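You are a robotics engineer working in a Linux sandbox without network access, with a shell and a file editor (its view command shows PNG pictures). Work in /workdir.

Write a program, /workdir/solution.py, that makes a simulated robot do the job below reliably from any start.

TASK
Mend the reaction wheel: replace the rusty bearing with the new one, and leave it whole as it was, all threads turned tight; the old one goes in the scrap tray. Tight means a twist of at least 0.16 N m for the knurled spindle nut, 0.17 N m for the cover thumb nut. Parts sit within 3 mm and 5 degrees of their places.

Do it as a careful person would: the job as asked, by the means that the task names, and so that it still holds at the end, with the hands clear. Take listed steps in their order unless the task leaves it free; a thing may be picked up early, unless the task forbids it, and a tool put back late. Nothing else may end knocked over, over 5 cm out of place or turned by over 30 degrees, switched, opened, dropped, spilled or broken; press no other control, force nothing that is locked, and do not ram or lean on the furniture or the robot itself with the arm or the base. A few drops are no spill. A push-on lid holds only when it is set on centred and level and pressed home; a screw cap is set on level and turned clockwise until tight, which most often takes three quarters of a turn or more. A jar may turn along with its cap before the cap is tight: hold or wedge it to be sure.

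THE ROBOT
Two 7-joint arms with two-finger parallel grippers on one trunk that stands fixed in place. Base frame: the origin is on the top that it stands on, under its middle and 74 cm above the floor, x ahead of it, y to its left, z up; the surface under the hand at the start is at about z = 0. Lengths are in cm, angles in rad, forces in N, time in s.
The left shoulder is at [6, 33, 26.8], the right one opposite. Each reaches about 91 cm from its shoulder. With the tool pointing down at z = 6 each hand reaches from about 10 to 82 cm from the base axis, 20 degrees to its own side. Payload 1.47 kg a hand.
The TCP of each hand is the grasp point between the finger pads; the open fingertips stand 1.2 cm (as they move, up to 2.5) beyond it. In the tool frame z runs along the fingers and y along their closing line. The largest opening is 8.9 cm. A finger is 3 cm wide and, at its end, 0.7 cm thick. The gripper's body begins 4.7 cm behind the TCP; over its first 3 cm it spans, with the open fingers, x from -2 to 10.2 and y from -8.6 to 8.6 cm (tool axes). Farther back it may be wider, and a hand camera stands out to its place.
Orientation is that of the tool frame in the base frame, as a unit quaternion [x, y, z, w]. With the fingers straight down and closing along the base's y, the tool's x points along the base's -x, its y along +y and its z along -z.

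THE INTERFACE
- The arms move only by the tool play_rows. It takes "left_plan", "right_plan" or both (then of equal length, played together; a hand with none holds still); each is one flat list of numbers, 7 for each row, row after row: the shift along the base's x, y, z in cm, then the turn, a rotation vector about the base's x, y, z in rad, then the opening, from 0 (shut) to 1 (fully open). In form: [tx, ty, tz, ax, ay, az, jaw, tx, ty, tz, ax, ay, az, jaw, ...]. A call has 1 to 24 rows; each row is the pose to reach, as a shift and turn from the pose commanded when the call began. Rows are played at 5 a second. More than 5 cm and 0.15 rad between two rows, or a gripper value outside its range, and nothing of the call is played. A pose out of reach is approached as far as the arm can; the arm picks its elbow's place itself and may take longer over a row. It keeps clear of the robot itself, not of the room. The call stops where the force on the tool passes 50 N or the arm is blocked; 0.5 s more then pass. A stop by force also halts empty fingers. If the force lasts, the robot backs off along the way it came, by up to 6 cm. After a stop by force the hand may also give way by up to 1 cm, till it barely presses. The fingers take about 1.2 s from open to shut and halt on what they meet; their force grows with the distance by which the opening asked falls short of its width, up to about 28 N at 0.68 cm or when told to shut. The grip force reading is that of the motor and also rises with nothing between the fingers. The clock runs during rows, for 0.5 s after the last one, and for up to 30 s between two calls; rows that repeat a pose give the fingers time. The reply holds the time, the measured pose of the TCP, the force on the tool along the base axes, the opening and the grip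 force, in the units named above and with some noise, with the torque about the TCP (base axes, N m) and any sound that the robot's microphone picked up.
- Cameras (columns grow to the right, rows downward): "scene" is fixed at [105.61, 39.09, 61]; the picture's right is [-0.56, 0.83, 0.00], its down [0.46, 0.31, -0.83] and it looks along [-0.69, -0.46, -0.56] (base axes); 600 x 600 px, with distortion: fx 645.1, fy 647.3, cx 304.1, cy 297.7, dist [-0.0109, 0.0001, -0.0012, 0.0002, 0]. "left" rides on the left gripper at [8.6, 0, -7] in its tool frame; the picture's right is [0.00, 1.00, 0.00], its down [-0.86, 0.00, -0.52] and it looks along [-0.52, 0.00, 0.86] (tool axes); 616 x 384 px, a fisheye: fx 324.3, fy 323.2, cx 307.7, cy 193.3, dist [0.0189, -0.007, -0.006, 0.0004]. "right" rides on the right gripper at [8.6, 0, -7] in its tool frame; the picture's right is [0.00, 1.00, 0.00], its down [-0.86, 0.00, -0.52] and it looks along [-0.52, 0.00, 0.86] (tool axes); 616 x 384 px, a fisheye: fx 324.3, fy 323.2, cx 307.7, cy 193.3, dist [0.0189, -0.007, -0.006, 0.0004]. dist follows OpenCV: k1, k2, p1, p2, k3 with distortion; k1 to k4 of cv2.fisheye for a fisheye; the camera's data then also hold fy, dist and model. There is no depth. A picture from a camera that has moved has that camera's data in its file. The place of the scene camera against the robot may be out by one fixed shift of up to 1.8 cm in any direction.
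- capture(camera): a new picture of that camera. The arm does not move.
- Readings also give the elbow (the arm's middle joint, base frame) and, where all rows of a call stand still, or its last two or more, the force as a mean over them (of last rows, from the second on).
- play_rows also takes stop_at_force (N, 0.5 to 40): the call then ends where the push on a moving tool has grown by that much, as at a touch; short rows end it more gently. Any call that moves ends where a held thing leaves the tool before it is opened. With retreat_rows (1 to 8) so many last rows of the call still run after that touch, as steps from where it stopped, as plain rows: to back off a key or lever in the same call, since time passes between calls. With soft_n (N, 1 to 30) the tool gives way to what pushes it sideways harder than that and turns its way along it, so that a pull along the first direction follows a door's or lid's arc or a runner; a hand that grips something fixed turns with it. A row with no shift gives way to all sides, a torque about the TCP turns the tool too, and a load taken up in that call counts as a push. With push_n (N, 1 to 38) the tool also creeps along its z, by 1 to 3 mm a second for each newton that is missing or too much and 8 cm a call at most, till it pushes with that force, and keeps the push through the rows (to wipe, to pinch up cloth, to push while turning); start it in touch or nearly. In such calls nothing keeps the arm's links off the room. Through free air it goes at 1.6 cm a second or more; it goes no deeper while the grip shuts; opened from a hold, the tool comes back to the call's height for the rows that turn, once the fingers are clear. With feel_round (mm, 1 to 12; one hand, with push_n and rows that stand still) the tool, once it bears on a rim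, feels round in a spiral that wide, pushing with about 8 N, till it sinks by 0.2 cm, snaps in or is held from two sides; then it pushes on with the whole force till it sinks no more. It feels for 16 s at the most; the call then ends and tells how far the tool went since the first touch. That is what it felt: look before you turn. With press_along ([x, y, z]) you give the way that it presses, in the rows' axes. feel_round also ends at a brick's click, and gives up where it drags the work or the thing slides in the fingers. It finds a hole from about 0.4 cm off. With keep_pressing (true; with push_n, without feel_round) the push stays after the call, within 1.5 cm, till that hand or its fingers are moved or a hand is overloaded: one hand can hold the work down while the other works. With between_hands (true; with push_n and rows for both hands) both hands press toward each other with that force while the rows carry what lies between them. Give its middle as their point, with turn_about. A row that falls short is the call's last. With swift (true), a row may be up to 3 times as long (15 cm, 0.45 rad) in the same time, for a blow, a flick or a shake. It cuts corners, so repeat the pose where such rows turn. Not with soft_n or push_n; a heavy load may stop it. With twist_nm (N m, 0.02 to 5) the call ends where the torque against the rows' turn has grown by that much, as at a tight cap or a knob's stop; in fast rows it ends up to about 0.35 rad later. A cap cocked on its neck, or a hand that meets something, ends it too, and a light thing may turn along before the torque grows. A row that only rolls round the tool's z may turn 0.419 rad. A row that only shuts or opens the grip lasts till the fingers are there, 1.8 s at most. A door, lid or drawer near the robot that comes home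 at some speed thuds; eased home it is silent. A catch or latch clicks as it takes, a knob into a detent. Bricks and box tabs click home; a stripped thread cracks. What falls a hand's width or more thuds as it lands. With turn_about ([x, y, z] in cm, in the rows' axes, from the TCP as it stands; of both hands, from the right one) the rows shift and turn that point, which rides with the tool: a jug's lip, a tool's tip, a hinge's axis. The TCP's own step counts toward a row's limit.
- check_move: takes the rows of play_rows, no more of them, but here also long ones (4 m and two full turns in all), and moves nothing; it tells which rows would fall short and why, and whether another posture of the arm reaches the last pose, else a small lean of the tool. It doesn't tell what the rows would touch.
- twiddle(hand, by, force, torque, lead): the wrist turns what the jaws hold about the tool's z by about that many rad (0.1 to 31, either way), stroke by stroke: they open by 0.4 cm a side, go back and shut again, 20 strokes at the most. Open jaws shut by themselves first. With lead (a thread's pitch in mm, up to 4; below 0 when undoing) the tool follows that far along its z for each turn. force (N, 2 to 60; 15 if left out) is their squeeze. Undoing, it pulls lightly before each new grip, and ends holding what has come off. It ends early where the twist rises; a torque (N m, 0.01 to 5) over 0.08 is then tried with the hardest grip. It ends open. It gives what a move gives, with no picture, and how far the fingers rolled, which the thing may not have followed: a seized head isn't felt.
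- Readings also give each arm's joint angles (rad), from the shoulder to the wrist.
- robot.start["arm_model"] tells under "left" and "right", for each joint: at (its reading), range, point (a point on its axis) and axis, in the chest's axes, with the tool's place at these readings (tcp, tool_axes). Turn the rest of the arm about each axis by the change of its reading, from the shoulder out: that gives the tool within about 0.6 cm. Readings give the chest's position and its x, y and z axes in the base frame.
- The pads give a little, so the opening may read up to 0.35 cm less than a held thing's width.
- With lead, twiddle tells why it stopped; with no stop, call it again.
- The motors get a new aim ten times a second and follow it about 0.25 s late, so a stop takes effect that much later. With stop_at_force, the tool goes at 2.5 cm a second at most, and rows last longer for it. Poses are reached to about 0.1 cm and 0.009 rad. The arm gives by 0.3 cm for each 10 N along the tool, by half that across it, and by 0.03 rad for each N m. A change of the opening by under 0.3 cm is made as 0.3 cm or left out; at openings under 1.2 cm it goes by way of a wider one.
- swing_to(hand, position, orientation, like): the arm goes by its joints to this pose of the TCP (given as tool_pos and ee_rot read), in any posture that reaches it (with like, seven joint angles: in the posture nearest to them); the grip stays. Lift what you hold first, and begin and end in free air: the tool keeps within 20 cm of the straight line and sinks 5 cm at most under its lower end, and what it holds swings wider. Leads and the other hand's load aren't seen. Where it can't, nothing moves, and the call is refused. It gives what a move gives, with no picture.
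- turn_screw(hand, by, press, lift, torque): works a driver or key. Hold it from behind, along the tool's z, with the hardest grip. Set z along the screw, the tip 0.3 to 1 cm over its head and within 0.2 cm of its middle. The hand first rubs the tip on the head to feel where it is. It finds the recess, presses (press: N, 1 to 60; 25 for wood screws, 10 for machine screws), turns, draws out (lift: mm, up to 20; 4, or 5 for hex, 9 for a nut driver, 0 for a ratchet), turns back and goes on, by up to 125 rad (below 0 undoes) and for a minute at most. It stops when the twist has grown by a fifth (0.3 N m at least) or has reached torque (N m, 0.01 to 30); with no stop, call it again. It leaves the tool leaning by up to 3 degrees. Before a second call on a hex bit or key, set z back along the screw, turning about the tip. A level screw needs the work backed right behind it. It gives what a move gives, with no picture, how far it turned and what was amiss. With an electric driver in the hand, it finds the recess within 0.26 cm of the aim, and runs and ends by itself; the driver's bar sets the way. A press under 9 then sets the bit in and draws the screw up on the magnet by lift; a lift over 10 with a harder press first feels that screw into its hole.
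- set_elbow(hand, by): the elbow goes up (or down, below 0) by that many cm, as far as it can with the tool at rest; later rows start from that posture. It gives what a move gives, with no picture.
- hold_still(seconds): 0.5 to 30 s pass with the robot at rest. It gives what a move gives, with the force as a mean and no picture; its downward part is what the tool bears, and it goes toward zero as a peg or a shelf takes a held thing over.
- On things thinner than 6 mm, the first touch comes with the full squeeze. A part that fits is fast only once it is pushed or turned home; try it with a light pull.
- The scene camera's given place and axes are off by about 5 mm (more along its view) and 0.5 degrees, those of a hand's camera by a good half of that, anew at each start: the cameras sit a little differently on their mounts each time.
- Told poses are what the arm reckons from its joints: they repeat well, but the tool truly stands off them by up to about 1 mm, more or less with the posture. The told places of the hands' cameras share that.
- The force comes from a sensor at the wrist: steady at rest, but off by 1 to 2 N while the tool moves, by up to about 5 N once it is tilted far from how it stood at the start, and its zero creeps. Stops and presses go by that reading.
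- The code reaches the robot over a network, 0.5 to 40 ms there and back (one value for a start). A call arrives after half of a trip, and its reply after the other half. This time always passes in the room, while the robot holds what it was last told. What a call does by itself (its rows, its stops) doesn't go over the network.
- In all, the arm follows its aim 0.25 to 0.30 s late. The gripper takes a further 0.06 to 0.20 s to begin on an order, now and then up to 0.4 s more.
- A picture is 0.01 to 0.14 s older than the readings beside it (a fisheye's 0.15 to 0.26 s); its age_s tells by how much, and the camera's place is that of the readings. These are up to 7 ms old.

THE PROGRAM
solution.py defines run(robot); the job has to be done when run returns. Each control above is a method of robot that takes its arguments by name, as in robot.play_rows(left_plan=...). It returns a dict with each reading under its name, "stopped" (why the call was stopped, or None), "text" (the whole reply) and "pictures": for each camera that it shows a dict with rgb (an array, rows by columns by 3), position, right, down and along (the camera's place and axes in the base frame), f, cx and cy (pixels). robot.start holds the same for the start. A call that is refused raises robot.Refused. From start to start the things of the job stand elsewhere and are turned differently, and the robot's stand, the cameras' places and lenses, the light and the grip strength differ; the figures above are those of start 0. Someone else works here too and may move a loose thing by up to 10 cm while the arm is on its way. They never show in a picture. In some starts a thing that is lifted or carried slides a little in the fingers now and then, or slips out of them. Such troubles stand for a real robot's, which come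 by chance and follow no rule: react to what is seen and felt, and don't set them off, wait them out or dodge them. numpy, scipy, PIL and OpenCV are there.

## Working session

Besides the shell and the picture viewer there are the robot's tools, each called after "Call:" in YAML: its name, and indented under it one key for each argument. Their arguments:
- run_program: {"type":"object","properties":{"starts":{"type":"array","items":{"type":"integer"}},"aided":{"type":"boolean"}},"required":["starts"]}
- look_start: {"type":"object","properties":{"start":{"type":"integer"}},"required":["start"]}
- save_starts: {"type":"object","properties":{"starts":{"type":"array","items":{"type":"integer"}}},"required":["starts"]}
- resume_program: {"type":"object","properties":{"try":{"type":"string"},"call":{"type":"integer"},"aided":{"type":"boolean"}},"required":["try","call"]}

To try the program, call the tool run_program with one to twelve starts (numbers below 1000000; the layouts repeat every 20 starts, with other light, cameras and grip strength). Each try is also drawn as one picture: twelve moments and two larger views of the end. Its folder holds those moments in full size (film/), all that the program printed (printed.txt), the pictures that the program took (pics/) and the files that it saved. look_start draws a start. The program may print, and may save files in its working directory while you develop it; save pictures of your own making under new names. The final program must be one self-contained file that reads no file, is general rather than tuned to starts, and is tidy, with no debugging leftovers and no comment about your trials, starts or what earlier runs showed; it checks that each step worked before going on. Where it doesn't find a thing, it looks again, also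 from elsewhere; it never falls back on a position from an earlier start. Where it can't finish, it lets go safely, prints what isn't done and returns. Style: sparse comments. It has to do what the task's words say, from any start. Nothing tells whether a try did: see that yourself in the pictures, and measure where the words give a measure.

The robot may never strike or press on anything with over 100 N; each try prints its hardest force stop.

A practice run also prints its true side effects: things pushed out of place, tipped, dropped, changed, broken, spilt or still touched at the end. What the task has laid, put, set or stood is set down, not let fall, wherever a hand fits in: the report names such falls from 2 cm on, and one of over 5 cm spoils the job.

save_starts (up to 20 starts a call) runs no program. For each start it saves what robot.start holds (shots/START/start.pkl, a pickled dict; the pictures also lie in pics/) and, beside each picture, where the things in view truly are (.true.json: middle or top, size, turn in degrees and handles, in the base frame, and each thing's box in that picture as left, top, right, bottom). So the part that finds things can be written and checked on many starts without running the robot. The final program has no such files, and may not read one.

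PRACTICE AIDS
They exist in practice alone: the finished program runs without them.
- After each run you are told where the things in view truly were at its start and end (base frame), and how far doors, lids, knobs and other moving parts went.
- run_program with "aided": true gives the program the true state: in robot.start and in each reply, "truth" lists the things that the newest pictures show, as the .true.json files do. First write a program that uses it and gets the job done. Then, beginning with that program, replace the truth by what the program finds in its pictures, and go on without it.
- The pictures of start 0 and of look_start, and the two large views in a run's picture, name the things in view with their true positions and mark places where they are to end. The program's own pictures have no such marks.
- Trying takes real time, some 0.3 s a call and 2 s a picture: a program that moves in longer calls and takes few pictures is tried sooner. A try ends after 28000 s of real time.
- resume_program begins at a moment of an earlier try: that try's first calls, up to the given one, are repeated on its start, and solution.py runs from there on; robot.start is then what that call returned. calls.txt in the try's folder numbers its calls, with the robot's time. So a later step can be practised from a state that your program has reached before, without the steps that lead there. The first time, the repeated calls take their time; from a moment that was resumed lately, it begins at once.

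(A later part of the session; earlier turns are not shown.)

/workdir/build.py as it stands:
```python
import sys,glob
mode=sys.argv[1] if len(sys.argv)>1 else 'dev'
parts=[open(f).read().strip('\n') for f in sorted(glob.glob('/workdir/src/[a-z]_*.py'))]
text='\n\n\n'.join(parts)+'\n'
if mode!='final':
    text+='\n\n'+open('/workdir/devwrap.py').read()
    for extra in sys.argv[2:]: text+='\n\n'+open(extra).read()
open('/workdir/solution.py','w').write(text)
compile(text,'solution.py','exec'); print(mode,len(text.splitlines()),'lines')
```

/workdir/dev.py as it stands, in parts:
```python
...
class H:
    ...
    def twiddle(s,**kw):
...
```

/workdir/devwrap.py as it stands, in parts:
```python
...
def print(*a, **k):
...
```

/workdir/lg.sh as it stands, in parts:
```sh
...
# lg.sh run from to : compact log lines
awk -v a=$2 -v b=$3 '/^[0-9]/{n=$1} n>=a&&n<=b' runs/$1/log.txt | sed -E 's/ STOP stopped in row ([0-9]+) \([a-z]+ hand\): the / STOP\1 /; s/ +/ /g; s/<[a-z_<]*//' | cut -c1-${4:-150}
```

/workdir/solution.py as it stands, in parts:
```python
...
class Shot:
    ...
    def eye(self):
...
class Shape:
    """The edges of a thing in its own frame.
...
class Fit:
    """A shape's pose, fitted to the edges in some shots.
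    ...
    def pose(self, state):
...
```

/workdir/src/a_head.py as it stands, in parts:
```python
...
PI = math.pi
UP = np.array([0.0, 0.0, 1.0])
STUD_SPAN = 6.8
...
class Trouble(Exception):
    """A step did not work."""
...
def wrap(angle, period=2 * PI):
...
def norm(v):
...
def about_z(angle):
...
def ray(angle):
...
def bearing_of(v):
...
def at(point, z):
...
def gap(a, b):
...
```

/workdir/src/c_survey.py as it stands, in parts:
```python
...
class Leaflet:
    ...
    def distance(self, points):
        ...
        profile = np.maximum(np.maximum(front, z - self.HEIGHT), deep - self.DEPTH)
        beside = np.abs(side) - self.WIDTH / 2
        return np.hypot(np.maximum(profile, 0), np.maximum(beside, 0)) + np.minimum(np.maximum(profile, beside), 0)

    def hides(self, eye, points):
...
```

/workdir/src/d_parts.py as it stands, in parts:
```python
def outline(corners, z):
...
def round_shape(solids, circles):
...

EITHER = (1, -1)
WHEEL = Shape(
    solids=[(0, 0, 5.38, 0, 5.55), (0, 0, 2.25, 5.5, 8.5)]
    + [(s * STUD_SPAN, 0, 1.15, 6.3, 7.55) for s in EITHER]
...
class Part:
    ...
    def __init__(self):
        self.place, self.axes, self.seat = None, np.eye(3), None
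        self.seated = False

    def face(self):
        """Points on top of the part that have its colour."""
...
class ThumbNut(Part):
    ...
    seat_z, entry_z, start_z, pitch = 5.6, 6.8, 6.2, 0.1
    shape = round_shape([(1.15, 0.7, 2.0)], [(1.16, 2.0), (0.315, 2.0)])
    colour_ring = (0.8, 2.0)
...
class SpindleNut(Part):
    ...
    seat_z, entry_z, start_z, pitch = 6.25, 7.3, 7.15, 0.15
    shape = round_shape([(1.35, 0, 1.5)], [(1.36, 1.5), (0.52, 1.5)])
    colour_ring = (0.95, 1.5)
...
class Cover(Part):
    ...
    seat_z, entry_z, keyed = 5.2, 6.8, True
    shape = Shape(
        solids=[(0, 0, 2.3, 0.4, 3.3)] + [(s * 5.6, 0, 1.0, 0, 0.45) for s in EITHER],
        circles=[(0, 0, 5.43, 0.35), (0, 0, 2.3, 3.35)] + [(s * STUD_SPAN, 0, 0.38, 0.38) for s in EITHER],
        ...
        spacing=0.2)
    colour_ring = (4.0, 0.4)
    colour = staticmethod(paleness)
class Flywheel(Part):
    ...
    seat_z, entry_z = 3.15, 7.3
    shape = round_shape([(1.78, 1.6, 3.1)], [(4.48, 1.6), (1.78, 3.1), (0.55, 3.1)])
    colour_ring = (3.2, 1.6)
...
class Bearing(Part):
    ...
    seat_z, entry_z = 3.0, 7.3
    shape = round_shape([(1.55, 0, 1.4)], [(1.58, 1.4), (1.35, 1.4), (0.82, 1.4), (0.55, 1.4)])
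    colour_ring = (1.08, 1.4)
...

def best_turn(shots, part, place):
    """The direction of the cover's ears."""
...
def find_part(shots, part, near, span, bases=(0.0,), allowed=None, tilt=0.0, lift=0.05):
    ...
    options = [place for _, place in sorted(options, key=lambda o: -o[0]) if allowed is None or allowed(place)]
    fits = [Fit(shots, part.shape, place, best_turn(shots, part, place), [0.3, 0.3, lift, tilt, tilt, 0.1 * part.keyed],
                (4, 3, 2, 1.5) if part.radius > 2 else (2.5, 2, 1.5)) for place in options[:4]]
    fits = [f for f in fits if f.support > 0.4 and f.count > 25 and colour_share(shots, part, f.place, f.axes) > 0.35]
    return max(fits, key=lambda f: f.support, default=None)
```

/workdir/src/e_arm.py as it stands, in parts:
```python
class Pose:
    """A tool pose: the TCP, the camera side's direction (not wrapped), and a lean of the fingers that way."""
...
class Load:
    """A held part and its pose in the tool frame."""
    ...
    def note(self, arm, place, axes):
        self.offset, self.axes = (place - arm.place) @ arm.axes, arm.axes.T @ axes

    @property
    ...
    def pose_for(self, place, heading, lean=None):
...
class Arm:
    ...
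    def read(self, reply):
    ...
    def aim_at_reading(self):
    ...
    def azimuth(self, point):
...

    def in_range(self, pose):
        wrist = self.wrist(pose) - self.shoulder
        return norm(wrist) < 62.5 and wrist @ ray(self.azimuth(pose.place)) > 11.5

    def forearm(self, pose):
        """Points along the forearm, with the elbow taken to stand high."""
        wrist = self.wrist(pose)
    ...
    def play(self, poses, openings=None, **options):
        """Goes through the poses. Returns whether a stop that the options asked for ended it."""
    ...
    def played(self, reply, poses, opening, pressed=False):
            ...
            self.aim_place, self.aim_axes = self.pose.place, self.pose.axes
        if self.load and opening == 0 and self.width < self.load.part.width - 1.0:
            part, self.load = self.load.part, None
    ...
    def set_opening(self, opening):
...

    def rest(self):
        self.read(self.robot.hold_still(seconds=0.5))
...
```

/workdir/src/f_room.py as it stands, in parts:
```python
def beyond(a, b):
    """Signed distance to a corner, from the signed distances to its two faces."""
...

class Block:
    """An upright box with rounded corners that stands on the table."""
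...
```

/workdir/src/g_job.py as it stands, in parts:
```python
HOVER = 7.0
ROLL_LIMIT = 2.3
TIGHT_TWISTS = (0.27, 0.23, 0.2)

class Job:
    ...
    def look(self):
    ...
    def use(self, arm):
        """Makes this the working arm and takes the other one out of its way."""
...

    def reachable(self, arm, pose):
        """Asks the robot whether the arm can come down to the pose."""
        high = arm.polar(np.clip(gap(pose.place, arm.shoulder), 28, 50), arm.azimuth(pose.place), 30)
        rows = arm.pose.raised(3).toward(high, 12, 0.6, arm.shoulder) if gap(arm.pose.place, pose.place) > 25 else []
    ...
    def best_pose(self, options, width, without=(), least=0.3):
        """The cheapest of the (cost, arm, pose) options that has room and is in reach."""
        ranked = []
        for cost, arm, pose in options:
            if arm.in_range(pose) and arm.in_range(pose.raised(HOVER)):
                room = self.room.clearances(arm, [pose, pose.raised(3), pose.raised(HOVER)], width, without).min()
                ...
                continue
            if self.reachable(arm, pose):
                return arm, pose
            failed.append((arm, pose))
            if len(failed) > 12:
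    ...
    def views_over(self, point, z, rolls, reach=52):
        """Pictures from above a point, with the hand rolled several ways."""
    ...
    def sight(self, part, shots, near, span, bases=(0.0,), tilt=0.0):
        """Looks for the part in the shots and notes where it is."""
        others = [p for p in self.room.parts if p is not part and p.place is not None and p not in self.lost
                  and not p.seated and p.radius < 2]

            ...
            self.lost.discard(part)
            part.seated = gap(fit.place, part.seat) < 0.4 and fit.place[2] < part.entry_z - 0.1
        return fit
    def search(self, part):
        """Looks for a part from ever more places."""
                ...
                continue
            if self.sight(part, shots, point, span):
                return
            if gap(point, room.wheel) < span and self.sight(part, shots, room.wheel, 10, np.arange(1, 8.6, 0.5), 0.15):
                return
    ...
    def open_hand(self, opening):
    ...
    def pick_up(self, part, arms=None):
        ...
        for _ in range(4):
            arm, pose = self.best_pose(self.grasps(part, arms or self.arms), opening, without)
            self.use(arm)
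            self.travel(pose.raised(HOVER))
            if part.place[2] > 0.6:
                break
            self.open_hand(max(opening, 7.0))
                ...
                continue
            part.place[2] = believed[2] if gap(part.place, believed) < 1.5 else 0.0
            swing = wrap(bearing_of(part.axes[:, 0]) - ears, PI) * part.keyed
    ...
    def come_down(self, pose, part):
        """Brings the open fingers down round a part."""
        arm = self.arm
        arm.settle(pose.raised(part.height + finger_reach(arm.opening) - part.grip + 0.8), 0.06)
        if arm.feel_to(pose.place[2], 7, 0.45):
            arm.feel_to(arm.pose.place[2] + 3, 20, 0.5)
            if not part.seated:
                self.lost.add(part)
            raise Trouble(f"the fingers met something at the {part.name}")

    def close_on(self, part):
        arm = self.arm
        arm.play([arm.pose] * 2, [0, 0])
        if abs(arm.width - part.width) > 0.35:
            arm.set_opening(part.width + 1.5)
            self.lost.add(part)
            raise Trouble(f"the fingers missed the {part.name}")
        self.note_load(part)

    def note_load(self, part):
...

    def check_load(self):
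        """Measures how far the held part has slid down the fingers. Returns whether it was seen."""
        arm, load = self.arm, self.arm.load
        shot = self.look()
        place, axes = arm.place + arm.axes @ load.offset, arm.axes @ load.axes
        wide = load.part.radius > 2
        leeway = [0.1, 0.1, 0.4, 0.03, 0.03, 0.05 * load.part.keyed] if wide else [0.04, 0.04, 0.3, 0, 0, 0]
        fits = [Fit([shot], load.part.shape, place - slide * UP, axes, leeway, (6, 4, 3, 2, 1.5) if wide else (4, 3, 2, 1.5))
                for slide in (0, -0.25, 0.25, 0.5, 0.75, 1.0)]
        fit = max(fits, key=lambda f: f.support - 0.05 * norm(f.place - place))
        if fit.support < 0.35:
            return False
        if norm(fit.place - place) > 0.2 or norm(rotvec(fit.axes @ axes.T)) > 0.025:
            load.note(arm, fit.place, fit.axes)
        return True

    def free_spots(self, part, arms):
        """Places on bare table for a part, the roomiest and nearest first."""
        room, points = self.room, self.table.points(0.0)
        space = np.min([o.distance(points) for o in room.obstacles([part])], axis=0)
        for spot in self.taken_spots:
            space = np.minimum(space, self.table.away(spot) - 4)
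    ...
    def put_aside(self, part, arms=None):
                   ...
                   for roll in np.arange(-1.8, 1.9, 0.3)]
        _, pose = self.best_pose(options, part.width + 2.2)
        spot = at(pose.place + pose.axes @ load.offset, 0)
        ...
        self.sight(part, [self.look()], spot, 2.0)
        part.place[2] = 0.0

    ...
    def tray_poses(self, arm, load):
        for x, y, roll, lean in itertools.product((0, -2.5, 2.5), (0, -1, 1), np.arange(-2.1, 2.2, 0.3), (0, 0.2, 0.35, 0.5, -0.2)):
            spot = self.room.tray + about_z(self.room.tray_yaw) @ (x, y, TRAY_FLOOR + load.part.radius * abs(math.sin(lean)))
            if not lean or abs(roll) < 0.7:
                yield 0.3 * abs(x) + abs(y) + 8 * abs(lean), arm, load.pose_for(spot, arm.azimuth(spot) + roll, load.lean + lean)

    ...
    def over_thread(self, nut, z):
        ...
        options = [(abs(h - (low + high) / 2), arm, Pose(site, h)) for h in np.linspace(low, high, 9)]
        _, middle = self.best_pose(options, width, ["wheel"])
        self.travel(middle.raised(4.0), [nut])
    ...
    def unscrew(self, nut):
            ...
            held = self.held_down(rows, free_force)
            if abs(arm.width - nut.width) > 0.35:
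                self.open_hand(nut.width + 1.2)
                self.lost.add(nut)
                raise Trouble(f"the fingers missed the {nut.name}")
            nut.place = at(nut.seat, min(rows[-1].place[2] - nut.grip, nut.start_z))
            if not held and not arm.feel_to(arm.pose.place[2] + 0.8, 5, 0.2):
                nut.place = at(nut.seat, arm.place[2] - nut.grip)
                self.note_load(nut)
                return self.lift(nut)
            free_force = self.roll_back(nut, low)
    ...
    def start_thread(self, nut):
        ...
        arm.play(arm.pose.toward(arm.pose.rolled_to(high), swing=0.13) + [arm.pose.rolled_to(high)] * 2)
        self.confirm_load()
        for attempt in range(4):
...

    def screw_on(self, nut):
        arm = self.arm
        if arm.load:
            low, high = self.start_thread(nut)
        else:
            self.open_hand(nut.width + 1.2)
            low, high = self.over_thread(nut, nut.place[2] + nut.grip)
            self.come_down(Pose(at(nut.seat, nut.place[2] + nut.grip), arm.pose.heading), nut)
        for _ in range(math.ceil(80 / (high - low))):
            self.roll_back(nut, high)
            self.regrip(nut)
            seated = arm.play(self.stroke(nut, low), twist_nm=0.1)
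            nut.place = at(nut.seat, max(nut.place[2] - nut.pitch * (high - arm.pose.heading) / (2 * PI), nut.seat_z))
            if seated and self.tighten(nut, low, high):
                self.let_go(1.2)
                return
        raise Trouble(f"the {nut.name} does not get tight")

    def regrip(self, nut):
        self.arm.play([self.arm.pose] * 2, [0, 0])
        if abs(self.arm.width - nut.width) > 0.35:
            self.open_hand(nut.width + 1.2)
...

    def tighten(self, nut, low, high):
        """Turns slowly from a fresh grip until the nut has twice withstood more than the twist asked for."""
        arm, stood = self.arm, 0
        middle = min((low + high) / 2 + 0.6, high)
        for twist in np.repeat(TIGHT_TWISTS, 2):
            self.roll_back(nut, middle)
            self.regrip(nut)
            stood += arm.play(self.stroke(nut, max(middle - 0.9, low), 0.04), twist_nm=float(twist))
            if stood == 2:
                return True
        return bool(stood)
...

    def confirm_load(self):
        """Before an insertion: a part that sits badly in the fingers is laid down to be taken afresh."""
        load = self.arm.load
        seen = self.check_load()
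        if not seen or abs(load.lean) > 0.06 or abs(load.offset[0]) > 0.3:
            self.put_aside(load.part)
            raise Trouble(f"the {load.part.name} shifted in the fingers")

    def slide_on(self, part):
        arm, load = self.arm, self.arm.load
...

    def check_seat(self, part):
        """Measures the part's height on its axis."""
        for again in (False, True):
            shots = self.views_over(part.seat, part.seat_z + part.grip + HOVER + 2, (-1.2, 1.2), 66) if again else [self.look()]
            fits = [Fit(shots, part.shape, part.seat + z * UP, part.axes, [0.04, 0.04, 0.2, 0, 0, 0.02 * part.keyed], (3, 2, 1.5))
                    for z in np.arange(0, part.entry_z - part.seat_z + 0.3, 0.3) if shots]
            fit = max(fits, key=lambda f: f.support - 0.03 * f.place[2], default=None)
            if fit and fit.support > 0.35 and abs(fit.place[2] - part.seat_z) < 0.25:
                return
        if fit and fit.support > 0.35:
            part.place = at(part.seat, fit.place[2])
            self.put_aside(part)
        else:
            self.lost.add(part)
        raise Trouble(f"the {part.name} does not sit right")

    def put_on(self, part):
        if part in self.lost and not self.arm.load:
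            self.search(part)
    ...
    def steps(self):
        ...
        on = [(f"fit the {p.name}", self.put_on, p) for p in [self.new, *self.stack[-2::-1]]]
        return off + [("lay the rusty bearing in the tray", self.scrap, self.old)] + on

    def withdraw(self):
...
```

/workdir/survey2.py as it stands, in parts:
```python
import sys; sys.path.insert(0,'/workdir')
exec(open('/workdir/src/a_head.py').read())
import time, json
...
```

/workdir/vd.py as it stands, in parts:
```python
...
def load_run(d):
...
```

```bash
cd /workdir && cp -r src src_bak1 && cat > ed.py <<'EOF'
import re
def sub(f, a, b, n=1):
    p = '/workdir/src/' + f; s = open(p).read()
    assert s.count(a) >= 1 and (n == 0 or s.count(a) == n), (f, s.count(a), a[:60])
    open(p, 'w').write(s.replace(a, b))
def redef(f, name, text, cls=None):
    """replace a def (method or function) by name"""
    p = '/workdir/src/' + f; s = open(p).read()
    start = s.index('class ' + cls) if cls else 0
    m = re.compile(r'^( *)(?:@\w+\n *)?def %s\(' % name, re.M).search(s, start); assert m, name
    ind = m.group(1)
    e = re.compile(r'\n\n+(?= {0,%d}\S)' % len(ind)).search(s, m.end())
    end = e.start() if e else len(s.rstrip('\n'))
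    text = text.strip('\n')
    s = s[:m.start()] + text + s[end:] if text else s[:m.start()] + (s[e.end():] if e else '')
    open(p, 'w').write(s)
EOF
cat > e1.py <<'EOF'
from ed import *
# ---- parts
sub('d_parts.py', "[(1.16, 2.0), (0.315, 2.0)])", "[(1.14, 2.0), (0.315, 2.0)])")
sub('d_parts.py', "[(1.36, 1.5), (0.52, 1.5)]", "[(1.4, 1.5), (0.5, 1.5)]")
sub('d_parts.py', "[(1.78, 1.6, 3.1)], [(4.48, 1.6), (1.78, 3.1), (0.55, 3.1)]", "[(1.72, 1.6, 3.1)], [(4.52, 1.6), (1.72, 3.1), (0.55, 3.1)]")
sub('d_parts.py', "[(1.58, 1.4), (1.35, 1.4), (0.82, 1.4), (0.55, 1.4)]", "[(1.6, 1.4), (1.37, 1.4), (0.84, 1.4), (0.57, 1.4)]")
s = open('src/d_parts.py').read()
a = s.index("    shape = Shape(\n        solids=[(0, 0, 2.3, 0.4, 3.3)]"); b = s.index("    colour_ring = (4.0, 0.4)")
s = s[:a] + '''    shape = round_shape([(2.3, 0.4, 3.3)], [(5.43, 0.35), (2.3, 3.35)])
    ears = Shape(
        solids=shape.solids,
        circles=[(s * STUD_SPAN, 0, 0.335, 0.37) for s in EITHER],
        lines=[line for s in EITHER for line in outline([(s * x, y) for x, y in EAR], 0.37)[:3]],
        spacing=0.15)
''' + s[b:]
s = s.replace("EITHER = (1, -1)\n", "EITHER = (1, -1)\nEAR = [(5.5, 1.12), (7.95, 1.12), (7.95, -1.12), (5.5, -1.12)]\n")
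open('src/d_parts.py', 'w').write(s)
redef('d_parts.py', 'best_turn', '''
def with_ears(shots, part, fit, span=PI / 2):
    """The fit, turned to match the ears if the part has any; None where they do not show."""
    if fit is None or not part.keyed:
        return fit
    ears = max((Fit(shots, part.ears, fit.place, fit.axes @ about_z(twist), [0.06, 0.06, 0.03, 0, 0, 0.04], (4, 3, 2, 1.5))
                for twist in np.arange(-span, span, 0.05)), key=lambda f: f.support * min(f.count / 30, 1))
    fit.axes, fit.yaw = ears.axes, ears.yaw
    return fit if ears.support > 0.35 else None
''')
sub('d_parts.py', "best_turn(shots, part, place), [0.3, 0.3, lift, tilt, tilt, 0.1 * part.keyed],", "np.eye(3), [0.3, 0.3, lift, tilt, tilt, 0],")
sub('d_parts.py', "    return max(fits, key=lambda f: f.support, default=None)", "    return with_ears(shots, part, max(fits, key=lambda f: f.support, default=None))")
sub('d_parts.py', "        self.seated = False\n", "        self.seated, self.unseen = False, 0\n")
sub('d_parts.py', "    def face(self):", '''    def on_axis(self, fit, wheel_yaw):
        """Whether this fit puts the part on its spindle or studs."""
        twisted = self.keyed and abs(wrap(fit.yaw - wheel_yaw, PI)) > 0.05
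        return gap(fit.place, self.seat) < 0.4 and fit.place[2] < self.entry_z - 0.1 and not twisted

    def face(self):''')
# ---- survey
sub('c_survey.py', '''        beside = np.abs(side) - self.WIDTH / 2
        return np.hypot(np.maximum(profile, 0), np.maximum(beside, 0)) + np.minimum(np.maximum(profile, beside), 0)
''', '''        return beyond(profile, np.abs(side) - self.WIDTH / 2)
''')
s = open('src/f_room.py').read(); i = s.index('class Block')
open('src/a_head.py', 'a').write('\n\n' + s[:i].rstrip('\n') + '\n'); open('src/f_room.py', 'w').write(s[i:])
# ---- arm
redef('e_arm.py', 'in_range', '''
    def in_range(self, pose):
        wrist = self.wrist(pose) - self.shoulder
        clear_of_other = gap(pose.place, self.shoulder * (1, -1, 1)) > 19
        return 10.3 < norm(wrist) < 62.5 and norm(wrist[:2]) > 7.5 and wrist @ ray(self.azimuth(pose.place)) > 4 and clear_of_other
''')
sub('e_arm.py', "        if self.load and opening == 0 and self.width < self.load.part.width - 1.0:",
    "        if self.load and (\"left the tool\" in stop or self.width < self.load.part.width - 1.0):")
sub('e_arm.py', "    def rest(self):", '''    def twist(self, by, torque, pitch):
        """Turns what lies between the fingers clockwise. Returns whether it stood still under the torque."""
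        reply = self.robot.twiddle(hand=self.name, by=by, force=60, torque=torque, lead=10 * pitch)
        self.read(reply)
        self.aim_at_reading()
        self.opening = self.width
        return "rose to the torque" in (reply["stopped"] or "") and abs(float(reply["fingers rolled"])) < 0.08

    def rest(self):''')
# ---- job
sub('g_job.py', "TIGHT_TWISTS = (0.27, 0.23, 0.2)", "TIGHT_TWISTS = (0.25, 0.25, 0.25, 0.22, 0.22, 0.19)")
redef('g_job.py', 'tighten', '''
    def tighten(self, nut, low, high):
        """Turns with the hardest grip until the nut stands still under more twist than is asked for."""
        start = min((low + high) / 2 + 0.35, high)
        for twist in TIGHT_TWISTS:
            self.roll_back(nut, start)
            if self.arm.twist(min(0.7, start - low), twist, nut.pitch):
                return True
        return False
''')
sub('g_job.py', '''        """The cheapest of the (cost, arm, pose) options that has room and is in reach."""''',
    '''        """The pose of the cheapest (cost, arm, pose) option that has room and is in reach. Changes to its arm."""''')
sub('g_job.py', '''            if self.reachable(arm, pose):
                return arm, pose
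''', '''            self.use(arm)
            if self.reachable(pose):
                return pose
''')
sub('g_job.py', '''    def reachable(self, arm, pose):
        """Asks the robot whether the arm can come down to the pose."""
''', '''    def reachable(self, pose):
        """Asks the robot whether the arm can come down to the pose."""
        arm = self.arm
''')
sub('g_job.py', "_, pose = self.best_pose", "pose = self.best_pose", 0)
sub('g_job.py', "_, middle = self.best_pose", "middle = self.best_pose")
sub('g_job.py', '''            arm, pose = self.best_pose(self.grasps(part, arms or self.arms), opening, without)
            self.use(arm)
''', '''            pose = self.best_pose(self.grasps(part, arms or self.arms), opening, without)
''')
sub('g_job.py', "            part.seated = gap(fit.place, part.seat) < 0.4 and fit.place[2] < part.entry_z - 0.1", "            part.seated = part.on_axis(fit, self.room.wheel_yaw)")
sub('g_job.py', "                  and not p.seated and p.radius < 2]", "                  and p.radius < 2 and (not p.seated or type(p) is type(part))]")
sub('g_job.py', '''            if self.sight(part, shots, point, span):
                return
''', '''            heights = np.arange(part.seat_z, part.entry_z, 0.3)
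            if gap(point, part.seat) < span and self.sight(part, shots, part.seat, 0.4, heights):
                return
            if self.sight(part, shots, point, span):
                return
''')
redef('g_job.py', 'check_load', '''
    def check_load(self):
        """Measures how the held part has slid or turned in the fingers. Returns whether it was seen."""
        arm, load, part = self.arm, self.arm.load, self.arm.load.part
        shots = [self.look()]
        place, axes = arm.place + arm.axes @ load.offset, arm.axes @ load.axes
        leeway = [0.2, 0.2, 0.4, 0.06, 0.06, 0] if part.radius > 2 else [0.12, 0.12, 0.25, 0, 0, 0]
        fits = [Fit(shots, part.shape, place - slide * UP, axes, leeway, (7, 5, 4, 3, 2, 1.5)[part.radius < 2:])
                for slide in (0, -0.25, 0.25, 0.5, 0.75, 1.0)]
        fit = with_ears(shots, part, max(fits, key=lambda f: f.support - 0.08 * norm(f.place - place)), 0.4)
        if fit is None or fit.support < 0.35:
            return False
        offset = (fit.place - arm.place) @ arm.axes
        if norm(fit.axes[:, 2] - axes[:, 2]) > 0.035:
            load.note(arm, fit.place, fit.axes)
        else:
            twist = wrap(fit.yaw - bearing_of(axes[:, 0]))
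            load.offset = np.where(np.abs(offset - load.offset) > 0.2, offset, load.offset)
            load.axes = load.axes @ about_z(twist)
        return True
''')
redef('g_job.py', 'note_load', '')
sub('g_job.py', "        self.note_load(part)\n", "        arm.load = Load(part, arm)\n        if part.seated and norm((arm.force - free_force)[:2]) > 3:\n            self.give_way()\n")
sub('g_job.py', "                self.note_load(nut)\n", "                arm.load = Load(nut, arm)\n")
sub('g_job.py', '''        arm = self.arm
        arm.play([arm.pose] * 2, [0, 0])
        if abs(arm.width - part.width) > 0.35:
            arm.set_opening(part.width + 1.5)
            self.lost.add(part)
            raise Trouble(f"the fingers missed the {part.name}")
''', '''        arm, free_force = self.arm, self.arm.force
        arm.play([arm.pose] * 2, [0, 0])
        self.check_grip(part)
''')
sub('g_job.py', "    def close_on(self, part):", '''    def check_grip(self, part):
        if abs(self.arm.width - part.width) > 0.35:
            self.open_hand(part.width + 1.2)
            self.lost.add(part)
            raise Trouble(f"the fingers missed the {part.name}")

    def close_on(self, part):''')
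sub('g_job.py', '''            if abs(arm.width - nut.width) > 0.35:
                self.open_hand(nut.width + 1.2)
                self.lost.add(nut)
                raise Trouble(f"the fingers missed the {nut.name}")
            nut.place = at(nut.seat, min(rows''', '''            self.check_grip(nut)
            nut.place = at(nut.seat, min(rows''')
redef('g_job.py', 'regrip', '')
sub('g_job.py', "            self.regrip(nut)\n", "            arm.play([arm.pose] * 2, [0, 0])\n            self.check_grip(nut)\n")
sub('e_arm.py', "        self.offset, self.axes = (place - arm.place) @ arm.axes, arm.axes.T @ axes", "        self.offset, self.axes = (place - arm.place) @ arm.axes, arm.axes.T @ axes\n        self.offset[1] = -self.axes[1, 2] * self.part.height / 2")
redef('g_job.py', 'confirm_load', '''
    def confirm_load(self):
        """Before an insertion: a part that sits badly in the fingers is laid down to be taken afresh."""
        load = self.arm.load
        load.part.unseen = 0 if self.check_load() else load.part.unseen + 1
        if load.part.unseen == 1 or abs(load.lean) > 0.06 or abs(load.offset[0]) > 0.4:
            self.put_aside(load.part)
            raise Trouble(f"the {load.part.name} shifted in the fingers")
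''')
redef('g_job.py', 'check_seat', '''
    def check_seat(self, part):
        """Measures the part's height on its axis."""
        for again in (False, True):
            shots = self.views_over(part.seat, part.seat_z + part.grip + HOVER + 2, (-1.2, 1.2), 66) if again else [self.look()]
            fits = [Fit(shots, part.shape, part.seat + z * UP, part.axes, [0.06, 0.06, 0.2, 0, 0, 0], (3, 2, 1.5))
                    for z in np.arange(0, part.entry_z - part.seat_z + 0.3, 0.3) if shots]
            fit = with_ears(shots, part, max((f for f in fits if f.support > 0.35), default=None,
                                             key=lambda f: f.support - 0.03 * f.place[2]))
            if fit and abs(fit.place[2] - part.seat_z) < 0.25 and part.on_axis(fit, self.room.wheel_yaw):
                return
        if fit:
            part.place, part.axes = at(part.seat, fit.place[2]), fit.axes
            self.put_aside(part)
        else:
            self.lost.add(part)
        raise Trouble(f"the {part.name} does not sit right")
''')
sub('g_job.py', '''        return off + [("lay the rusty bearing in the tray", self.scrap, self.old)] + on
''', '''        again = [("check that the first thumb nut is still tight", self.put_on, self.thumb_nuts[1])]
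        return off + [("lay the rusty bearing in the tray", self.scrap, self.old)] + on + again
''')
sub('g_job.py', "(0, 0.2, 0.35, 0.5, -0.2)):", "(0, 0.2, 0.35, 0.5, -0.2, -0.35)):")
sub('g_job.py', '''            if not lean or abs(roll) < 0.7:
                yield 0.3 * abs(x) + abs(y) + 8 * abs(lean), arm, load.pose_for(spot, arm.azimuth(spot) + roll, load.lean + lean)''',
'''            yield 0.3 * abs(x) + abs(y) + 8 * abs(lean), arm, load.pose_for(spot, arm.azimuth(spot) + roll, load.lean + lean)''')
EOF
python3 e1.py && python3 build.py dev && python3 -m pyflakes solution.py 2>/dev/null | head; grep -n "import" src/*.py | head
```

```text
dev 1752 lines
src/a_head.py:2:import itertools
src/a_head.py:3:import math
src/a_head.py:5:import cv2
src/a_head.py:6:import numpy as np
src/a_head.py:7:from scipy import ndimage
src/a_head.py:8:from scipy.spatial.transform import Rotation
```

```bash
cd /workdir && cat > e2.py <<'EOF'
from ed import *
sub('g_job.py', "np.abs(offset - load.offset) > 0.2, offset", "np.abs(offset - load.offset) > (0.2, np.inf, 0.2), offset")
redef('g_job.py', 'screw_on', '''
    def screw_on(self, nut):
        arm = self.arm
        if arm.load:
            low, high = self.start_thread(nut)
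        else:
            self.open_hand(nut.width + 1.2)
            low, high = self.over_thread(nut, nut.place[2] + nut.grip)
            self.come_down(Pose(at(nut.seat, nut.place[2] + nut.grip), arm.pose.heading), nut)
        down = nut.place[2] < nut.seat_z + 0.05
        for _ in range(math.ceil(80 / (high - low))):
            if down and self.tighten(nut, low, high):
                nut.place = nut.seat
                return self.let_go(1.2)
            self.roll_back(nut, high)
            arm.play([arm.pose] * 2, [0, 0])
            self.check_grip(nut)
            down = arm.play(self.stroke(nut, low), twist_nm=0.1)
            nut.place = at(nut.seat, max(nut.place[2] - nut.pitch * (high - arm.pose.heading) / (2 * PI), nut.seat_z))
        raise Trouble(f"the {nut.name} does not get tight")
''')
sub('g_job.py', "            part.place[2] = believed[2] if gap(part.place, believed) < 1.5 else 0.0", "            part.place = at(part.place, believed[2] if gap(part.place, believed) < 1.5 else 0.0)")
sub('g_job.py', "        part.place[2] = 0.0", "        part.place = at(part.place, 0)")
EOF
python3 e2.py && python3 build.py dev
```

```text
dev 1753 lines
```

Call:
run_program:
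  starts: [2,4,7,8,10,13,14,15,16,17,18,19]
  aided: true

```text
start 2: the program ran to its end; ended at 1125 s after 538 calls; force stops 0; side effects: none; picture: runs/023_start2/film.png
truly, at the start (base frame, cm): new bearing middle [25.8, 5.3, 0.7], turned 6.0 degrees; domed wheel cover middle [44.5, -3.7, 6.9], turned 0.0 degrees; cover thumb nut middle [37.7, -3.7, 6.6], turned 0.0 degrees; cover thumb nut middle [51.3, -3.7, 6.6], turned 0.0 degrees; scrap top [76.0, -8.7, 0.4], turned 1.0 degrees; leaflet middle [56.4, 26.5, 13.3], turned -4.0 degrees
truly, at the end (base frame, cm): new bearing middle [44.5, -3.7, 3.7], turned -20.0 degrees; domed wheel cover middle [44.5, -3.7, 6.9], turned 0.0 degrees; cover thumb nut middle [37.7, -3.7, 6.6], turned 151.0 degrees; cover thumb nut middle [51.3, -3.7, 6.6], turned 150.0 degrees; rusty bearing middle [75.8, -8.7, 1.1], turned -38.0 degrees; scrap top [76.0, -8.7, 0.4], turned 1.0 degrees; wiring chart middle [44.5, 53.6, 13.3], turned 180.0 degrees
The wheel is mended and the rusty bearing lies in the tray.

start 4: the program ran to its end; ended at 1090 s after 556 calls; force stops 0; side effects: none; picture: runs/023_start4/film.png
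truly, at the start (base frame, cm): new bearing middle [35.6, 26.0, 0.7], turned -25.0 degrees; domed wheel cover middle [29.6, 13.6, 6.9], turned -135.0 degrees; cover thumb nut middle [34.4, 18.4, 6.6], turned -135.0 degrees; cover thumb nut middle [24.7, 8.8, 6.6], turned -135.0 degrees; scrap top [17.0, -7.5, 0.4], turned -158.0 degrees; leaflet middle [51.5, 1.9, 13.3], turned -137.0 degrees
truly, at the end (base frame, cm): domed wheel cover middle [29.6, 13.6, 6.9], turned -135.0 degrees; cover thumb nut middle [34.4, 18.4, 6.6], turned 50.0 degrees; cover thumb nut middle [24.7, 8.8, 6.6], turned 48.0 degrees; rusty bearing middle [17.0, -7.5, 1.1], turned -171.0 degrees; scrap top [17.0, -7.5, 0.4], turned -158.0 degrees
the flywheel slipped out of the fingers; trying again
The wheel is mended and the rusty bearing lies in the tray.

start 7: the program ran to its end; ended at 202 s after 133 calls; force stops 0; side effects: none; picture: runs/023_start7/film.png
truly, at the start (base frame, cm): new bearing middle [20.0, -13.2, 0.7], turned -2.0 degrees; domed wheel cover middle [8.7, -10.5, 6.9], turned 90.0 degrees; cover thumb nut middle [8.7, -17.3, 6.6], turned 90.0 degrees; cover thumb nut middle [8.7, -3.7, 6.6], turned 90.0 degrees; scrap top [11.4, 12.7, 0.4], turned -145.0 degrees
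truly, at the end (base frame, cm): new bearing middle [20.0, -13.2, 0.7], turned -2.0 degrees; domed wheel cover middle [8.7, -10.5, 6.9], turned 90.0 degrees; cover thumb nut middle [25.0, -2.5, 1.0], turned 44.0 degrees; cover thumb nut middle [8.7, -3.7, 6.6], turned 90.0 degrees; scrap top [11.4, 12.7, 0.4], turned -145.0 degrees
no room to turn the thumb nut; trying again
no room to turn the thumb nut; trying again
no room to turn the thumb nut; trying again
no room to turn the thumb nut; trying again
no room to turn the thumb nut; trying again
no room to turn the thumb nut; trying again
no room to turn the thumb nut; trying again
Stopped: giving up on the thumb nut. Not done: take off the thumb nut; take off the cover; take off the spindle nut; take off the flywheel; lay the rusty bearing in the tray; fit the new bearing; fit the flywheel; fit the spindle nut; fit the cover; fit the thumb nut; fit the thumb nut; check that the first thumb nut is still tight.

start 8: the program ran to its end; ended at 1188 s after 876 calls; force stops 0; side effects: none; picture: runs/023_start8/film.png
truly, at the start (base frame, cm): new bearing middle [72.3, 11.2, 0.7], turned -71.0 degrees; domed wheel cover middle [55.5, 3.7, 6.9], turned -180.0 degrees; cover thumb nut middle [62.3, 3.7, 6.6], turned -180.0 degrees; cover thumb nut middle [48.7, 3.7, 6.6], turned -180.0 degrees; scrap top [33.2, 4.7, 0.4], turned 161.0 degrees; scrap tray middle [33.2, 4.7, 1.3], turned 161.0 degrees; leaflet middle [65.6, -19.1, 13.3], turned -164.0 degrees
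truly, at the end (base frame, cm): new bearing middle [72.3, 11.2, 0.7], turned -71.0 degrees; brass flywheel middle [48.4, 17.0, 2.6], turned 96.0 degrees; domed wheel cover middle [27.5, -15.3, 1.7], turned 116.0 degrees; knurled spindle nut middle [62.9, 25.7, 0.8], turned -80.0 degrees; cover thumb nut middle [45.1, 19.3, 1.0], turned -63.0 degrees; cover thumb nut middle [55.5, 19.7, 1.0], turned -77.0 degrees; rusty bearing middle [55.5, 3.7, 3.7], turned 180.0 degrees; scrap top [33.2, 4.7, 0.4], turned 161.0 degrees; wiring chart middle [55.5, -53.6, 13.3], turned 0.0 degrees
the flywheel slipped out of the fingers; trying again
the flywheel was not found; trying again
the flywheel was not found; trying again
the flywheel was not found; trying again
the flywheel was not found; trying again
the flywheel was not found; trying again
the flywheel does not stay where it is seen; trying again
Stopped: giving up on the flywheel. Not done: take off the flywheel; lay the rusty bearing in the tray; fit the new bearing; fit the flywheel; fit the spindle nut; fit the cover; fit the thumb nut; fit the thumb nut; check that the first thumb nut is still tight.

start 10: the program ran to its end; ended at 1260 s after 617 calls; force stops 0; side effects: none; picture: runs/023_start10/film.png
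truly, at the start (base frame, cm): new bearing middle [28.5, 40.4, 0.7], turned 24.0 degrees; domed wheel cover middle [21.3, 10.5, 6.9], turned -90.0 degrees; cover thumb nut middle [21.3, 17.3, 6.6], turned -90.0 degrees; cover thumb nut middle [21.3, 3.7, 6.6], turned -90.0 degrees; scrap top [19.1, -22.6, 0.4], turned -78.0 degrees; leaflet middle [48.3, 5.5, 13.3], turned -81.0 degrees
truly, at the end (base frame, cm): domed wheel cover middle [21.4, 10.4, 6.9], turned -90.0 degrees; cover thumb nut middle [21.3, 17.3, 6.6], turned 103.0 degrees; cover thumb nut middle [21.3, 3.7, 6.6], turned 109.0 degrees; rusty bearing middle [18.7, -22.8, 1.1], turned 173.0 degrees; scrap top [19.1, -22.6, 0.4], turned -78.0 degrees
the fingers missed the flywheel; trying again
The wheel is mended and the rusty bearing lies in the tray.

start 13: the program ran to its end; ended at 456 s after 346 calls; force stops 0; side effects: none; picture: runs/023_start13/film.png
truly, at the start (base frame, cm): new bearing middle [29.6, 21.5, 0.7], turned -69.0 degrees; domed wheel cover middle [22.5, 13.6, 6.9], turned -135.0 degrees; cover thumb nut middle [27.3, 18.4, 6.6], turned -135.0 degrees; cover thumb nut middle [17.7, 8.8, 6.6], turned -135.0 degrees; scrap top [9.7, -17.4, 0.4], turned -150.0 degrees; leaflet middle [44.7, -3.1, 13.3], turned -146.0 degrees; wiring chart middle [63.0, -27.0, 13.3], turned 45.0 degrees
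truly, at the end (base frame, cm): new bearing middle [29.6, 21.5, 0.7], turned -69.0 degrees; brass flywheel middle [27.5, 52.6, 1.6], turned -43.0 degrees; domed wheel cover middle [50.0, 34.1, 1.7], turned 1.0 degrees; knurled spindle nut middle [32.9, 41.1, 0.8], turned 11.0 degrees; cover thumb nut middle [33.9, 31.2, 1.0], turned -16.0 degrees; cover thumb nut middle [39.9, 21.2, 1.0], turned -7.0 degrees; rusty bearing middle [42.0, 45.7, 0.7], turned -66.0 degrees; scrap top [9.7, -17.4, 0.4], turned -150.0 degrees
no way to get the hand there; trying again
no way to get the hand there; trying again
no way to get the hand there; trying again
no way to get the hand there; trying again
no way to get the hand there; trying again
no way to get the hand there; trying again
no way to get the hand there; trying again
Stopped: giving up on the rusty bearing. Not done: lay the rusty bearing in the tray; fit the new bearing; fit the flywheel; fit the spindle nut; fit the cover; fit the thumb nut; fit the thumb nut; check that the first thumb nut is still tight.

start 14: the program ran to its end; ended at 1034 s after 545 calls; force stops 0; side effects: none; picture: runs/023_start14/film.png
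truly, at the start (base frame, cm): new bearing middle [70.8, -1.6, 0.7], turned 92.0 degrees; domed wheel cover middle [55.5, 3.7, 6.9], turned -180.0 degrees; cover thumb nut middle [62.3, 3.7, 6.6], turned -180.0 degrees; cover thumb nut middle [48.7, 3.7, 6.6], turned -180.0 degrees; scrap top [37.8, 7.5, 0.4], turned 148.0 degrees; scrap tray middle [37.8, 7.5, 1.3], turned 148.0 degrees; leaflet middle [62.5, -18.3, 13.3], turned 174.0 degrees
truly, at the end (base frame, cm): domed wheel cover middle [55.6, 3.7, 6.9], turned -180.0 degrees; cover thumb nut middle [62.3, 3.7, 6.6], turned 1.0 degrees; cover thumb nut middle [48.7, 3.7, 6.6], turned 6.0 degrees; rusty bearing middle [37.8, 7.7, 1.1], turned 103.0 degrees; scrap top [37.8, 7.5, 0.4], turned 148.0 degrees; leaflet middle [62.5, -18.3, 13.3], turned 174.0 degrees; scrap tray middle [37.8, 7.5, 1.3], turned 148.0 degrees; wiring chart middle [55.5, -53.6, 13.3], turned 0.0 degrees
no clear way for the left arm to [29. 52. 38.]
The wheel is mended and the rusty bearing lies in the tray.

start 15: the program ran to its end; ended at 1165 s after 583 calls; force stops 0; side effects: none; picture: runs/023_start15/film.png
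truly, at the start (base frame, cm): new bearing middle [36.5, 14.8, 0.7], turned 29.0 degrees; domed wheel cover middle [45.5, 3.7, 6.9], turned -180.0 degrees; cover thumb nut middle [52.3, 3.7, 6.6], turned -180.0 degrees; cover thumb nut middle [38.7, 3.7, 6.6], turned -180.0 degrees; scrap top [23.2, 9.9, 0.4], turned 160.0 degrees; leaflet middle [55.4, -15.0, 13.3], turned -180.0 degrees; scrap tray middle [23.2, 9.9, 1.3], turned 160.0 degrees
truly, at the end (base frame, cm): domed wheel cover middle [45.5, 3.6, 6.9], turned 180.0 degrees; cover thumb nut middle [52.3, 3.7, 6.6], turned 19.0 degrees; cover thumb nut middle [38.7, 3.7, 6.6], turned 0.0 degrees; rusty bearing middle [23.1, 10.0, 1.1], turned 112.0 degrees; scrap top [23.2, 9.9, 0.4], turned 160.0 degrees; wiring chart middle [45.5, -53.6, 13.3], turned 0.0 degrees
the fingers missed the new bearing; trying again
the flywheel slipped out of the fingers; trying again
The wheel is mended and the rusty bearing lies in the tray.

start 16: the program ran to its end; ended at 993 s after 524 calls; force stops 0; side effects: none; picture: runs/023_start16/film.png
truly, at the start (base frame, cm): new bearing middle [43.5, 29.0, 0.7], turned -34.0 degrees; domed wheel cover middle [29.6, 13.6, 6.9], turned -135.0 degrees; cover thumb nut middle [34.4, 18.4, 6.6], turned -135.0 degrees; cover thumb nut middle [24.7, 8.8, 6.6], turned -135.0 degrees; scrap top [21.0, -0.3, 0.4], turned 109.0 degrees; leaflet middle [45.9, -5.0, 13.3], turned -130.0 degrees; scrap tray middle [21.0, -0.3, 1.3], turned 109.0 degrees
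truly, at the end (base frame, cm): domed wheel cover middle [29.5, 13.6, 6.9], turned -135.0 degrees; cover thumb nut middle [34.4, 18.4, 6.6], turned 32.0 degrees; cover thumb nut middle [24.7, 8.8, 6.6], turned 46.0 degrees; rusty bearing middle [21.0, -0.2, 1.1], turned -76.0 degrees; scrap top [21.0, -0.3, 0.4], turned 109.0 degrees
The wheel is mended and the rusty bearing lies in the tray.

start 17: the program ran to its end; ended at 673 s after 442 calls; force stops 0; side effects: none; picture: runs/023_start17/film.png
truly, at the start (base frame, cm): new bearing middle [38.5, 14.3, 0.7], turned -36.0 degrees; domed wheel cover middle [29.6, 20.6, 6.9], turned -135.0 degrees; cover thumb nut middle [34.4, 25.5, 6.6], turned -135.0 degrees; cover thumb nut middle [24.7, 15.8, 6.6], turned -135.0 degrees; scrap top [13.7, 8.2, 0.4], turned -180.0 degrees; leaflet middle [51.2, 4.6, 13.3], turned -133.0 degrees; wiring chart middle [70.1, -19.9, 13.3], turned 45.0 degrees
truly, at the end (base frame, cm): new bearing middle [38.5, 14.3, 0.7], turned -36.0 degrees; brass flywheel middle [29.6, 20.6, 4.7], turned -135.0 degrees; domed wheel cover middle [38.0, 30.6, 4.1], turned 171.0 degrees; knurled spindle nut middle [29.6, 20.6, 7.0], turned -135.0 degrees; cover thumb nut middle [35.2, 39.7, 1.0], turned -30.0 degrees; cover thumb nut middle [43.2, 31.8, 1.2], turned -70.0 degrees; scrap top [13.7, 8.2, 0.4], turned -180.0 degrees
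the cover slipped out of the fingers; trying again
the cover was not found; trying again
the cover was not found; trying again
the cover was not found; trying again
the cover was not found; trying again
the cover was not found; trying again
the cover was not found; trying again
Stopped: giving up on the cover. Not done: take off the cover; take off the spindle nut; take off the flywheel; lay the rusty bearing in the tray; fit the new bearing; fit the flywheel; fit the spindle nut; fit the cover; fit the thumb nut; fit the thumb nut; check that the first thumb nut is still tight.

start 18: the program ran to its end; ended at 951 s after 509 calls; force stops 0; side effects: none; picture: runs/023_start18/film.png
truly, at the start (base frame, cm): new bearing middle [69.0, 6.2, 0.7], turned 26.0 degrees; domed wheel cover middle [55.5, 3.7, 6.9], turned -180.0 degrees; cover thumb nut middle [62.3, 3.7, 6.6], turned -180.0 degrees; cover thumb nut middle [48.7, 3.7, 6.6], turned -180.0 degrees; scrap top [28.3, -6.3, 0.4], turned 152.0 degrees; scrap tray middle [28.3, -6.3, 1.3], turned 152.0 degrees; leaflet middle [64.2, -21.4, 13.3], turned -170.0 degrees
truly, at the end (base frame, cm): domed wheel cover middle [55.5, 3.7, 6.9], turned 180.0 degrees; cover thumb nut middle [62.3, 3.7, 6.6], turned 2.0 degrees; cover thumb nut middle [48.7, 3.7, 6.6], turned 15.0 degrees; rusty bearing middle [28.3, -6.3, 1.1], turned 99.0 degrees; scrap top [28.3, -6.3, 0.4], turned 152.0 degrees; leaflet middle [64.2, -21.4, 13.3], turned -170.0 degrees; scrap tray middle [28.3, -6.3, 1.3], turned 152.0 degrees; wiring chart middle [55.5, -53.6, 13.3], turned 0.0 degrees
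no clear way for the left arm to [29. 52. 38.]
The wheel is mended and the rusty bearing lies in the tray.

start 19: the program ran to its end; ended at 1025 s after 527 calls; force stops 0; side effects: none; picture: runs/023_start19/film.png
truly, at the start (base frame, cm): new bearing middle [44.3, 29.7, 0.7], turned 6.0 degrees; domed wheel cover middle [33.1, 17.1, 6.9], turned -135.0 degrees; cover thumb nut middle [37.9, 21.9, 6.6], turned -135.0 degrees; cover thumb nut middle [28.3, 12.3, 6.6], turned -135.0 degrees; scrap top [14.6, 2.4, 0.4], turned -144.0 degrees; leaflet middle [53.0, 1.0, 13.3], turned -144.0 degrees
truly, at the end (base frame, cm): domed wheel cover middle [33.1, 17.1, 6.9], turned -135.0 degrees; cover thumb nut middle [37.9, 21.9, 6.6], turned 48.0 degrees; cover thumb nut middle [28.3, 12.3, 6.6], turned 54.0 degrees; rusty bearing middle [14.5, 2.5, 1.1], turned -145.0 degrees; scrap top [14.6, 2.4, 0.4], turned -144.0 degrees
The wheel is mended and the rusty bearing lies in the tray.
```

```bash
cd /workdir && for s in 4 8 15 17; do echo == $s; grep -B5 -A1 "slipped out" runs/023_start$s/log.txt | sed -E 's/ +/ /g; s/<[a-z_<]*//; s/T\[[^]]*\]//; s/stopped in row//' | cut -c1-150; done; grep -A40 "slipped out" runs/023_start8/log.txt | grep sight | head -4;  grep -A40 "slipped out" runs/023_start17/log.txt | grep sight | head -4
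```

```text
== 4
284 494 l settle 2 [41.19 53.04 5.85] h0.52 l0.004 F[-0.4 0.1 0.3]  w5.80 j-0.07 e55 
285 495 l feel_to 4 stop_=7 [41.13 53.09 4.20] h0.52 l0.004 F[-0.4 -0.3 0.2]  w5.80 j-0.11 e54 
286 496 l close_on 2 [41.14 53.06 4.21] h0.52 l0.004 F[-0.4 -0.1 0.6]  w3.56 j-0.11 e55 
287 498 l lift 3 [41.05 53.04 9.30] h0.52 l0.004 F[-0.4 0.3 -4.5]  w3.56 j-0.01 e56 
290 499 l travel 19 [40.89 52.18 13.49] h0.50 l0.004 F[-0.3 0.1 0.1]  w0.00 j0.04 e56 STOP  4 (left hand): the held thing left the tool; 
!!! the flywheel slipped out of the fingers; trying again
291 500 l set_opening 1 [40.90 52.18 13.49] h0.50 l0.004 F[-0.3 0.1 0.1]  w1.00 j0.04 e56 
== 8
208 398 l feel_to 4 stop_=7 [55.60 3.63 7.38] h-0.54 l0.002 F[0.0 0.2 0.4]  w4.84 j-0.11 e49 
209 399 l close_on 2 [55.63 3.67 7.39] h-0.53 l0.000 F[0.2 0.4 0.4]  w3.61 j-0.11 e49 
210 402 l feel_to 12 stop_=14 [55.62 3.66 12.17] h-0.53 l0.000 F[0.1 0.1 -4.8]  w3.61 j-0.09 e50 
211 403 l lift 1 [55.61 3.69 13.77] h-0.54 l0.002 F[0.1 0.0 -4.6]  w3.61 j-0.08 e50 
214 405 l travel 15 [44.05 14.13 13.73] h-0.42 l0.004 F[-0.1 0.1 0.2]  w0.00 j0.04 e56 STOP  6 (left hand): the held thing left the tool; 
!!! the flywheel slipped out of the fingers; trying again
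215 406 l set_opening 1 [44.06 14.12 13.73] h-0.42 l0.004 F[0.1 0.0 0.2]  w1.01 j0.04 e56 
== 15
309 522 l settle 2 [63.91 28.06 5.83] h-0.09 l0.006 F[0.0 0.0 0.2]  w5.76 j-0.17 e48 
310 523 l feel_to 4 stop_=7 [63.94 28.05 4.16] h-0.09 l0.004 F[-0.5 0.1 -0.1]  w5.76 j-0.17 e47 
311 525 l close_on 2 [63.96 28.07 4.21] h-0.09 l0.006 F[-0.4 0.3 0.2]  w3.56 j-0.17 e47 
312 526 l lift 3 [63.89 28.06 9.21] h-0.09 l0.004 F[-0.5 -0.3 -4.8]  w3.56 j-0.15 e49 
315 527 l travel 16 [62.32 25.88 13.56] h-0.14 l0.003 F[-0.1 0.2 0.2]  w0.00 j-0.12 e51 STOP  5 (left hand): the held thing left the tool; 
!!! the flywheel slipped out of the fingers; trying again
316 529 l set_opening 1 [62.31 25.87 13.52] h-0.14 l0.003 F[-0.2 0.3 0.4]  w1.01 j-0.13 e51 
== 17
144 266 l feel_to 7 stop_=7 [29.59 20.57 8.20] h0.79 l0.002 F[-0.4 0.2 0.7]  w6.12 j1.04 e55 
145 267 l close_on 2 [29.59 20.57 8.19] h0.79 l0.002 F[-0.4 0.3 1.1]  w5.01 j1.04 e55 
146 269 l feel_to 6 stop_=14 [29.58 20.61 10.45] h0.79 l0.002 F[-0.1 0.1 -0.8]  w5.01 j1.04 e54 
147 270 l lift 1 [29.60 20.58 12.00] h0.79 l0.002 F[-0.3 0.2 -0.9]  w5.01 j1.04 e53 
150 272 l travel 20 [40.50 34.43 14.52] h0.54 l0.004 F[-0.1 0.3 0.3]  w2.12 j0.47 e56 STOP  9 (left hand): the held thing left the tool; 
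!!! the cover slipped out of the fingers; trying again
151 274 l set_opening 1 [40.48 34.45 14.48] h0.54 l0.004 F[-0.2 0.2 0.5]  w3.16 j0.47 e56 
   sight flywheel shot 26 span 0.4 NONE err [7.19 -13.30 3.65] yaw 96.0 tilt 14 BAD
   sight flywheel shot 26 span 16 NONE err [-4.35 -2.87 0.50] yaw 96.0 tilt 14 BAD
   sight flywheel shot 26 span 10 NONE err [7.19 -13.30 0.50] yaw 96.0 tilt 14 BAD
   sight flywheel shot 29 span 0.4 NONE err [7.19 -13.30 3.65] yaw 96.0 tilt 14 BAD
   sight cover shot 22 span 16 NONE err [2.50 3.83 1.80] yaw 171.0 tilt 31 BAD
   sight cover shot 25 span 0.4 NONE err [-8.38 -10.00 7.00] yaw 171.0 tilt 31 BAD
   sight cover shot 25 span 28 NONE err [2.50 3.83 1.80] yaw 171.0 tilt 31 BAD
   sight cover shot 25 span 10 NONE err [-8.38 -10.00 1.80] yaw 171.0 tilt 31 BAD
```

```bash
cd /workdir && cat > sh.py <<'EOF'
from vd import *
# sh.py run:k run:k ... [cols]
ims = []; cache = {}
for a in sys.argv[1:]:
    d, ks = a.split(':'); S = cache.setdefault(d, load_run(d))
    for k in ks.split(','): ims.append(draw(S[int(k)], scale=1, text=d + ':' + k))
sheet(ims, 3 if len(ims) > 4 else 2)
EOF
python3 - <<'EOF'
from vd import *
for d in ('023_start8','023_start17'):
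    S=load_run(d); print(d,[ (s.meta['k'],s.meta['n']) for s in S if s and 'search' in s.meta['who']][:4])
EOF
```

```text
023_start8 [(24, 220), (25, 224), (26, 228), (27, 232)]
023_start17 [(20, 156), (21, 160), (22, 164), (23, 168)]
```

```bash
cd /workdir && python3 sh.py 023_start8:24,25,26 023_start17:20,21,22
```

```text
(no output)
```

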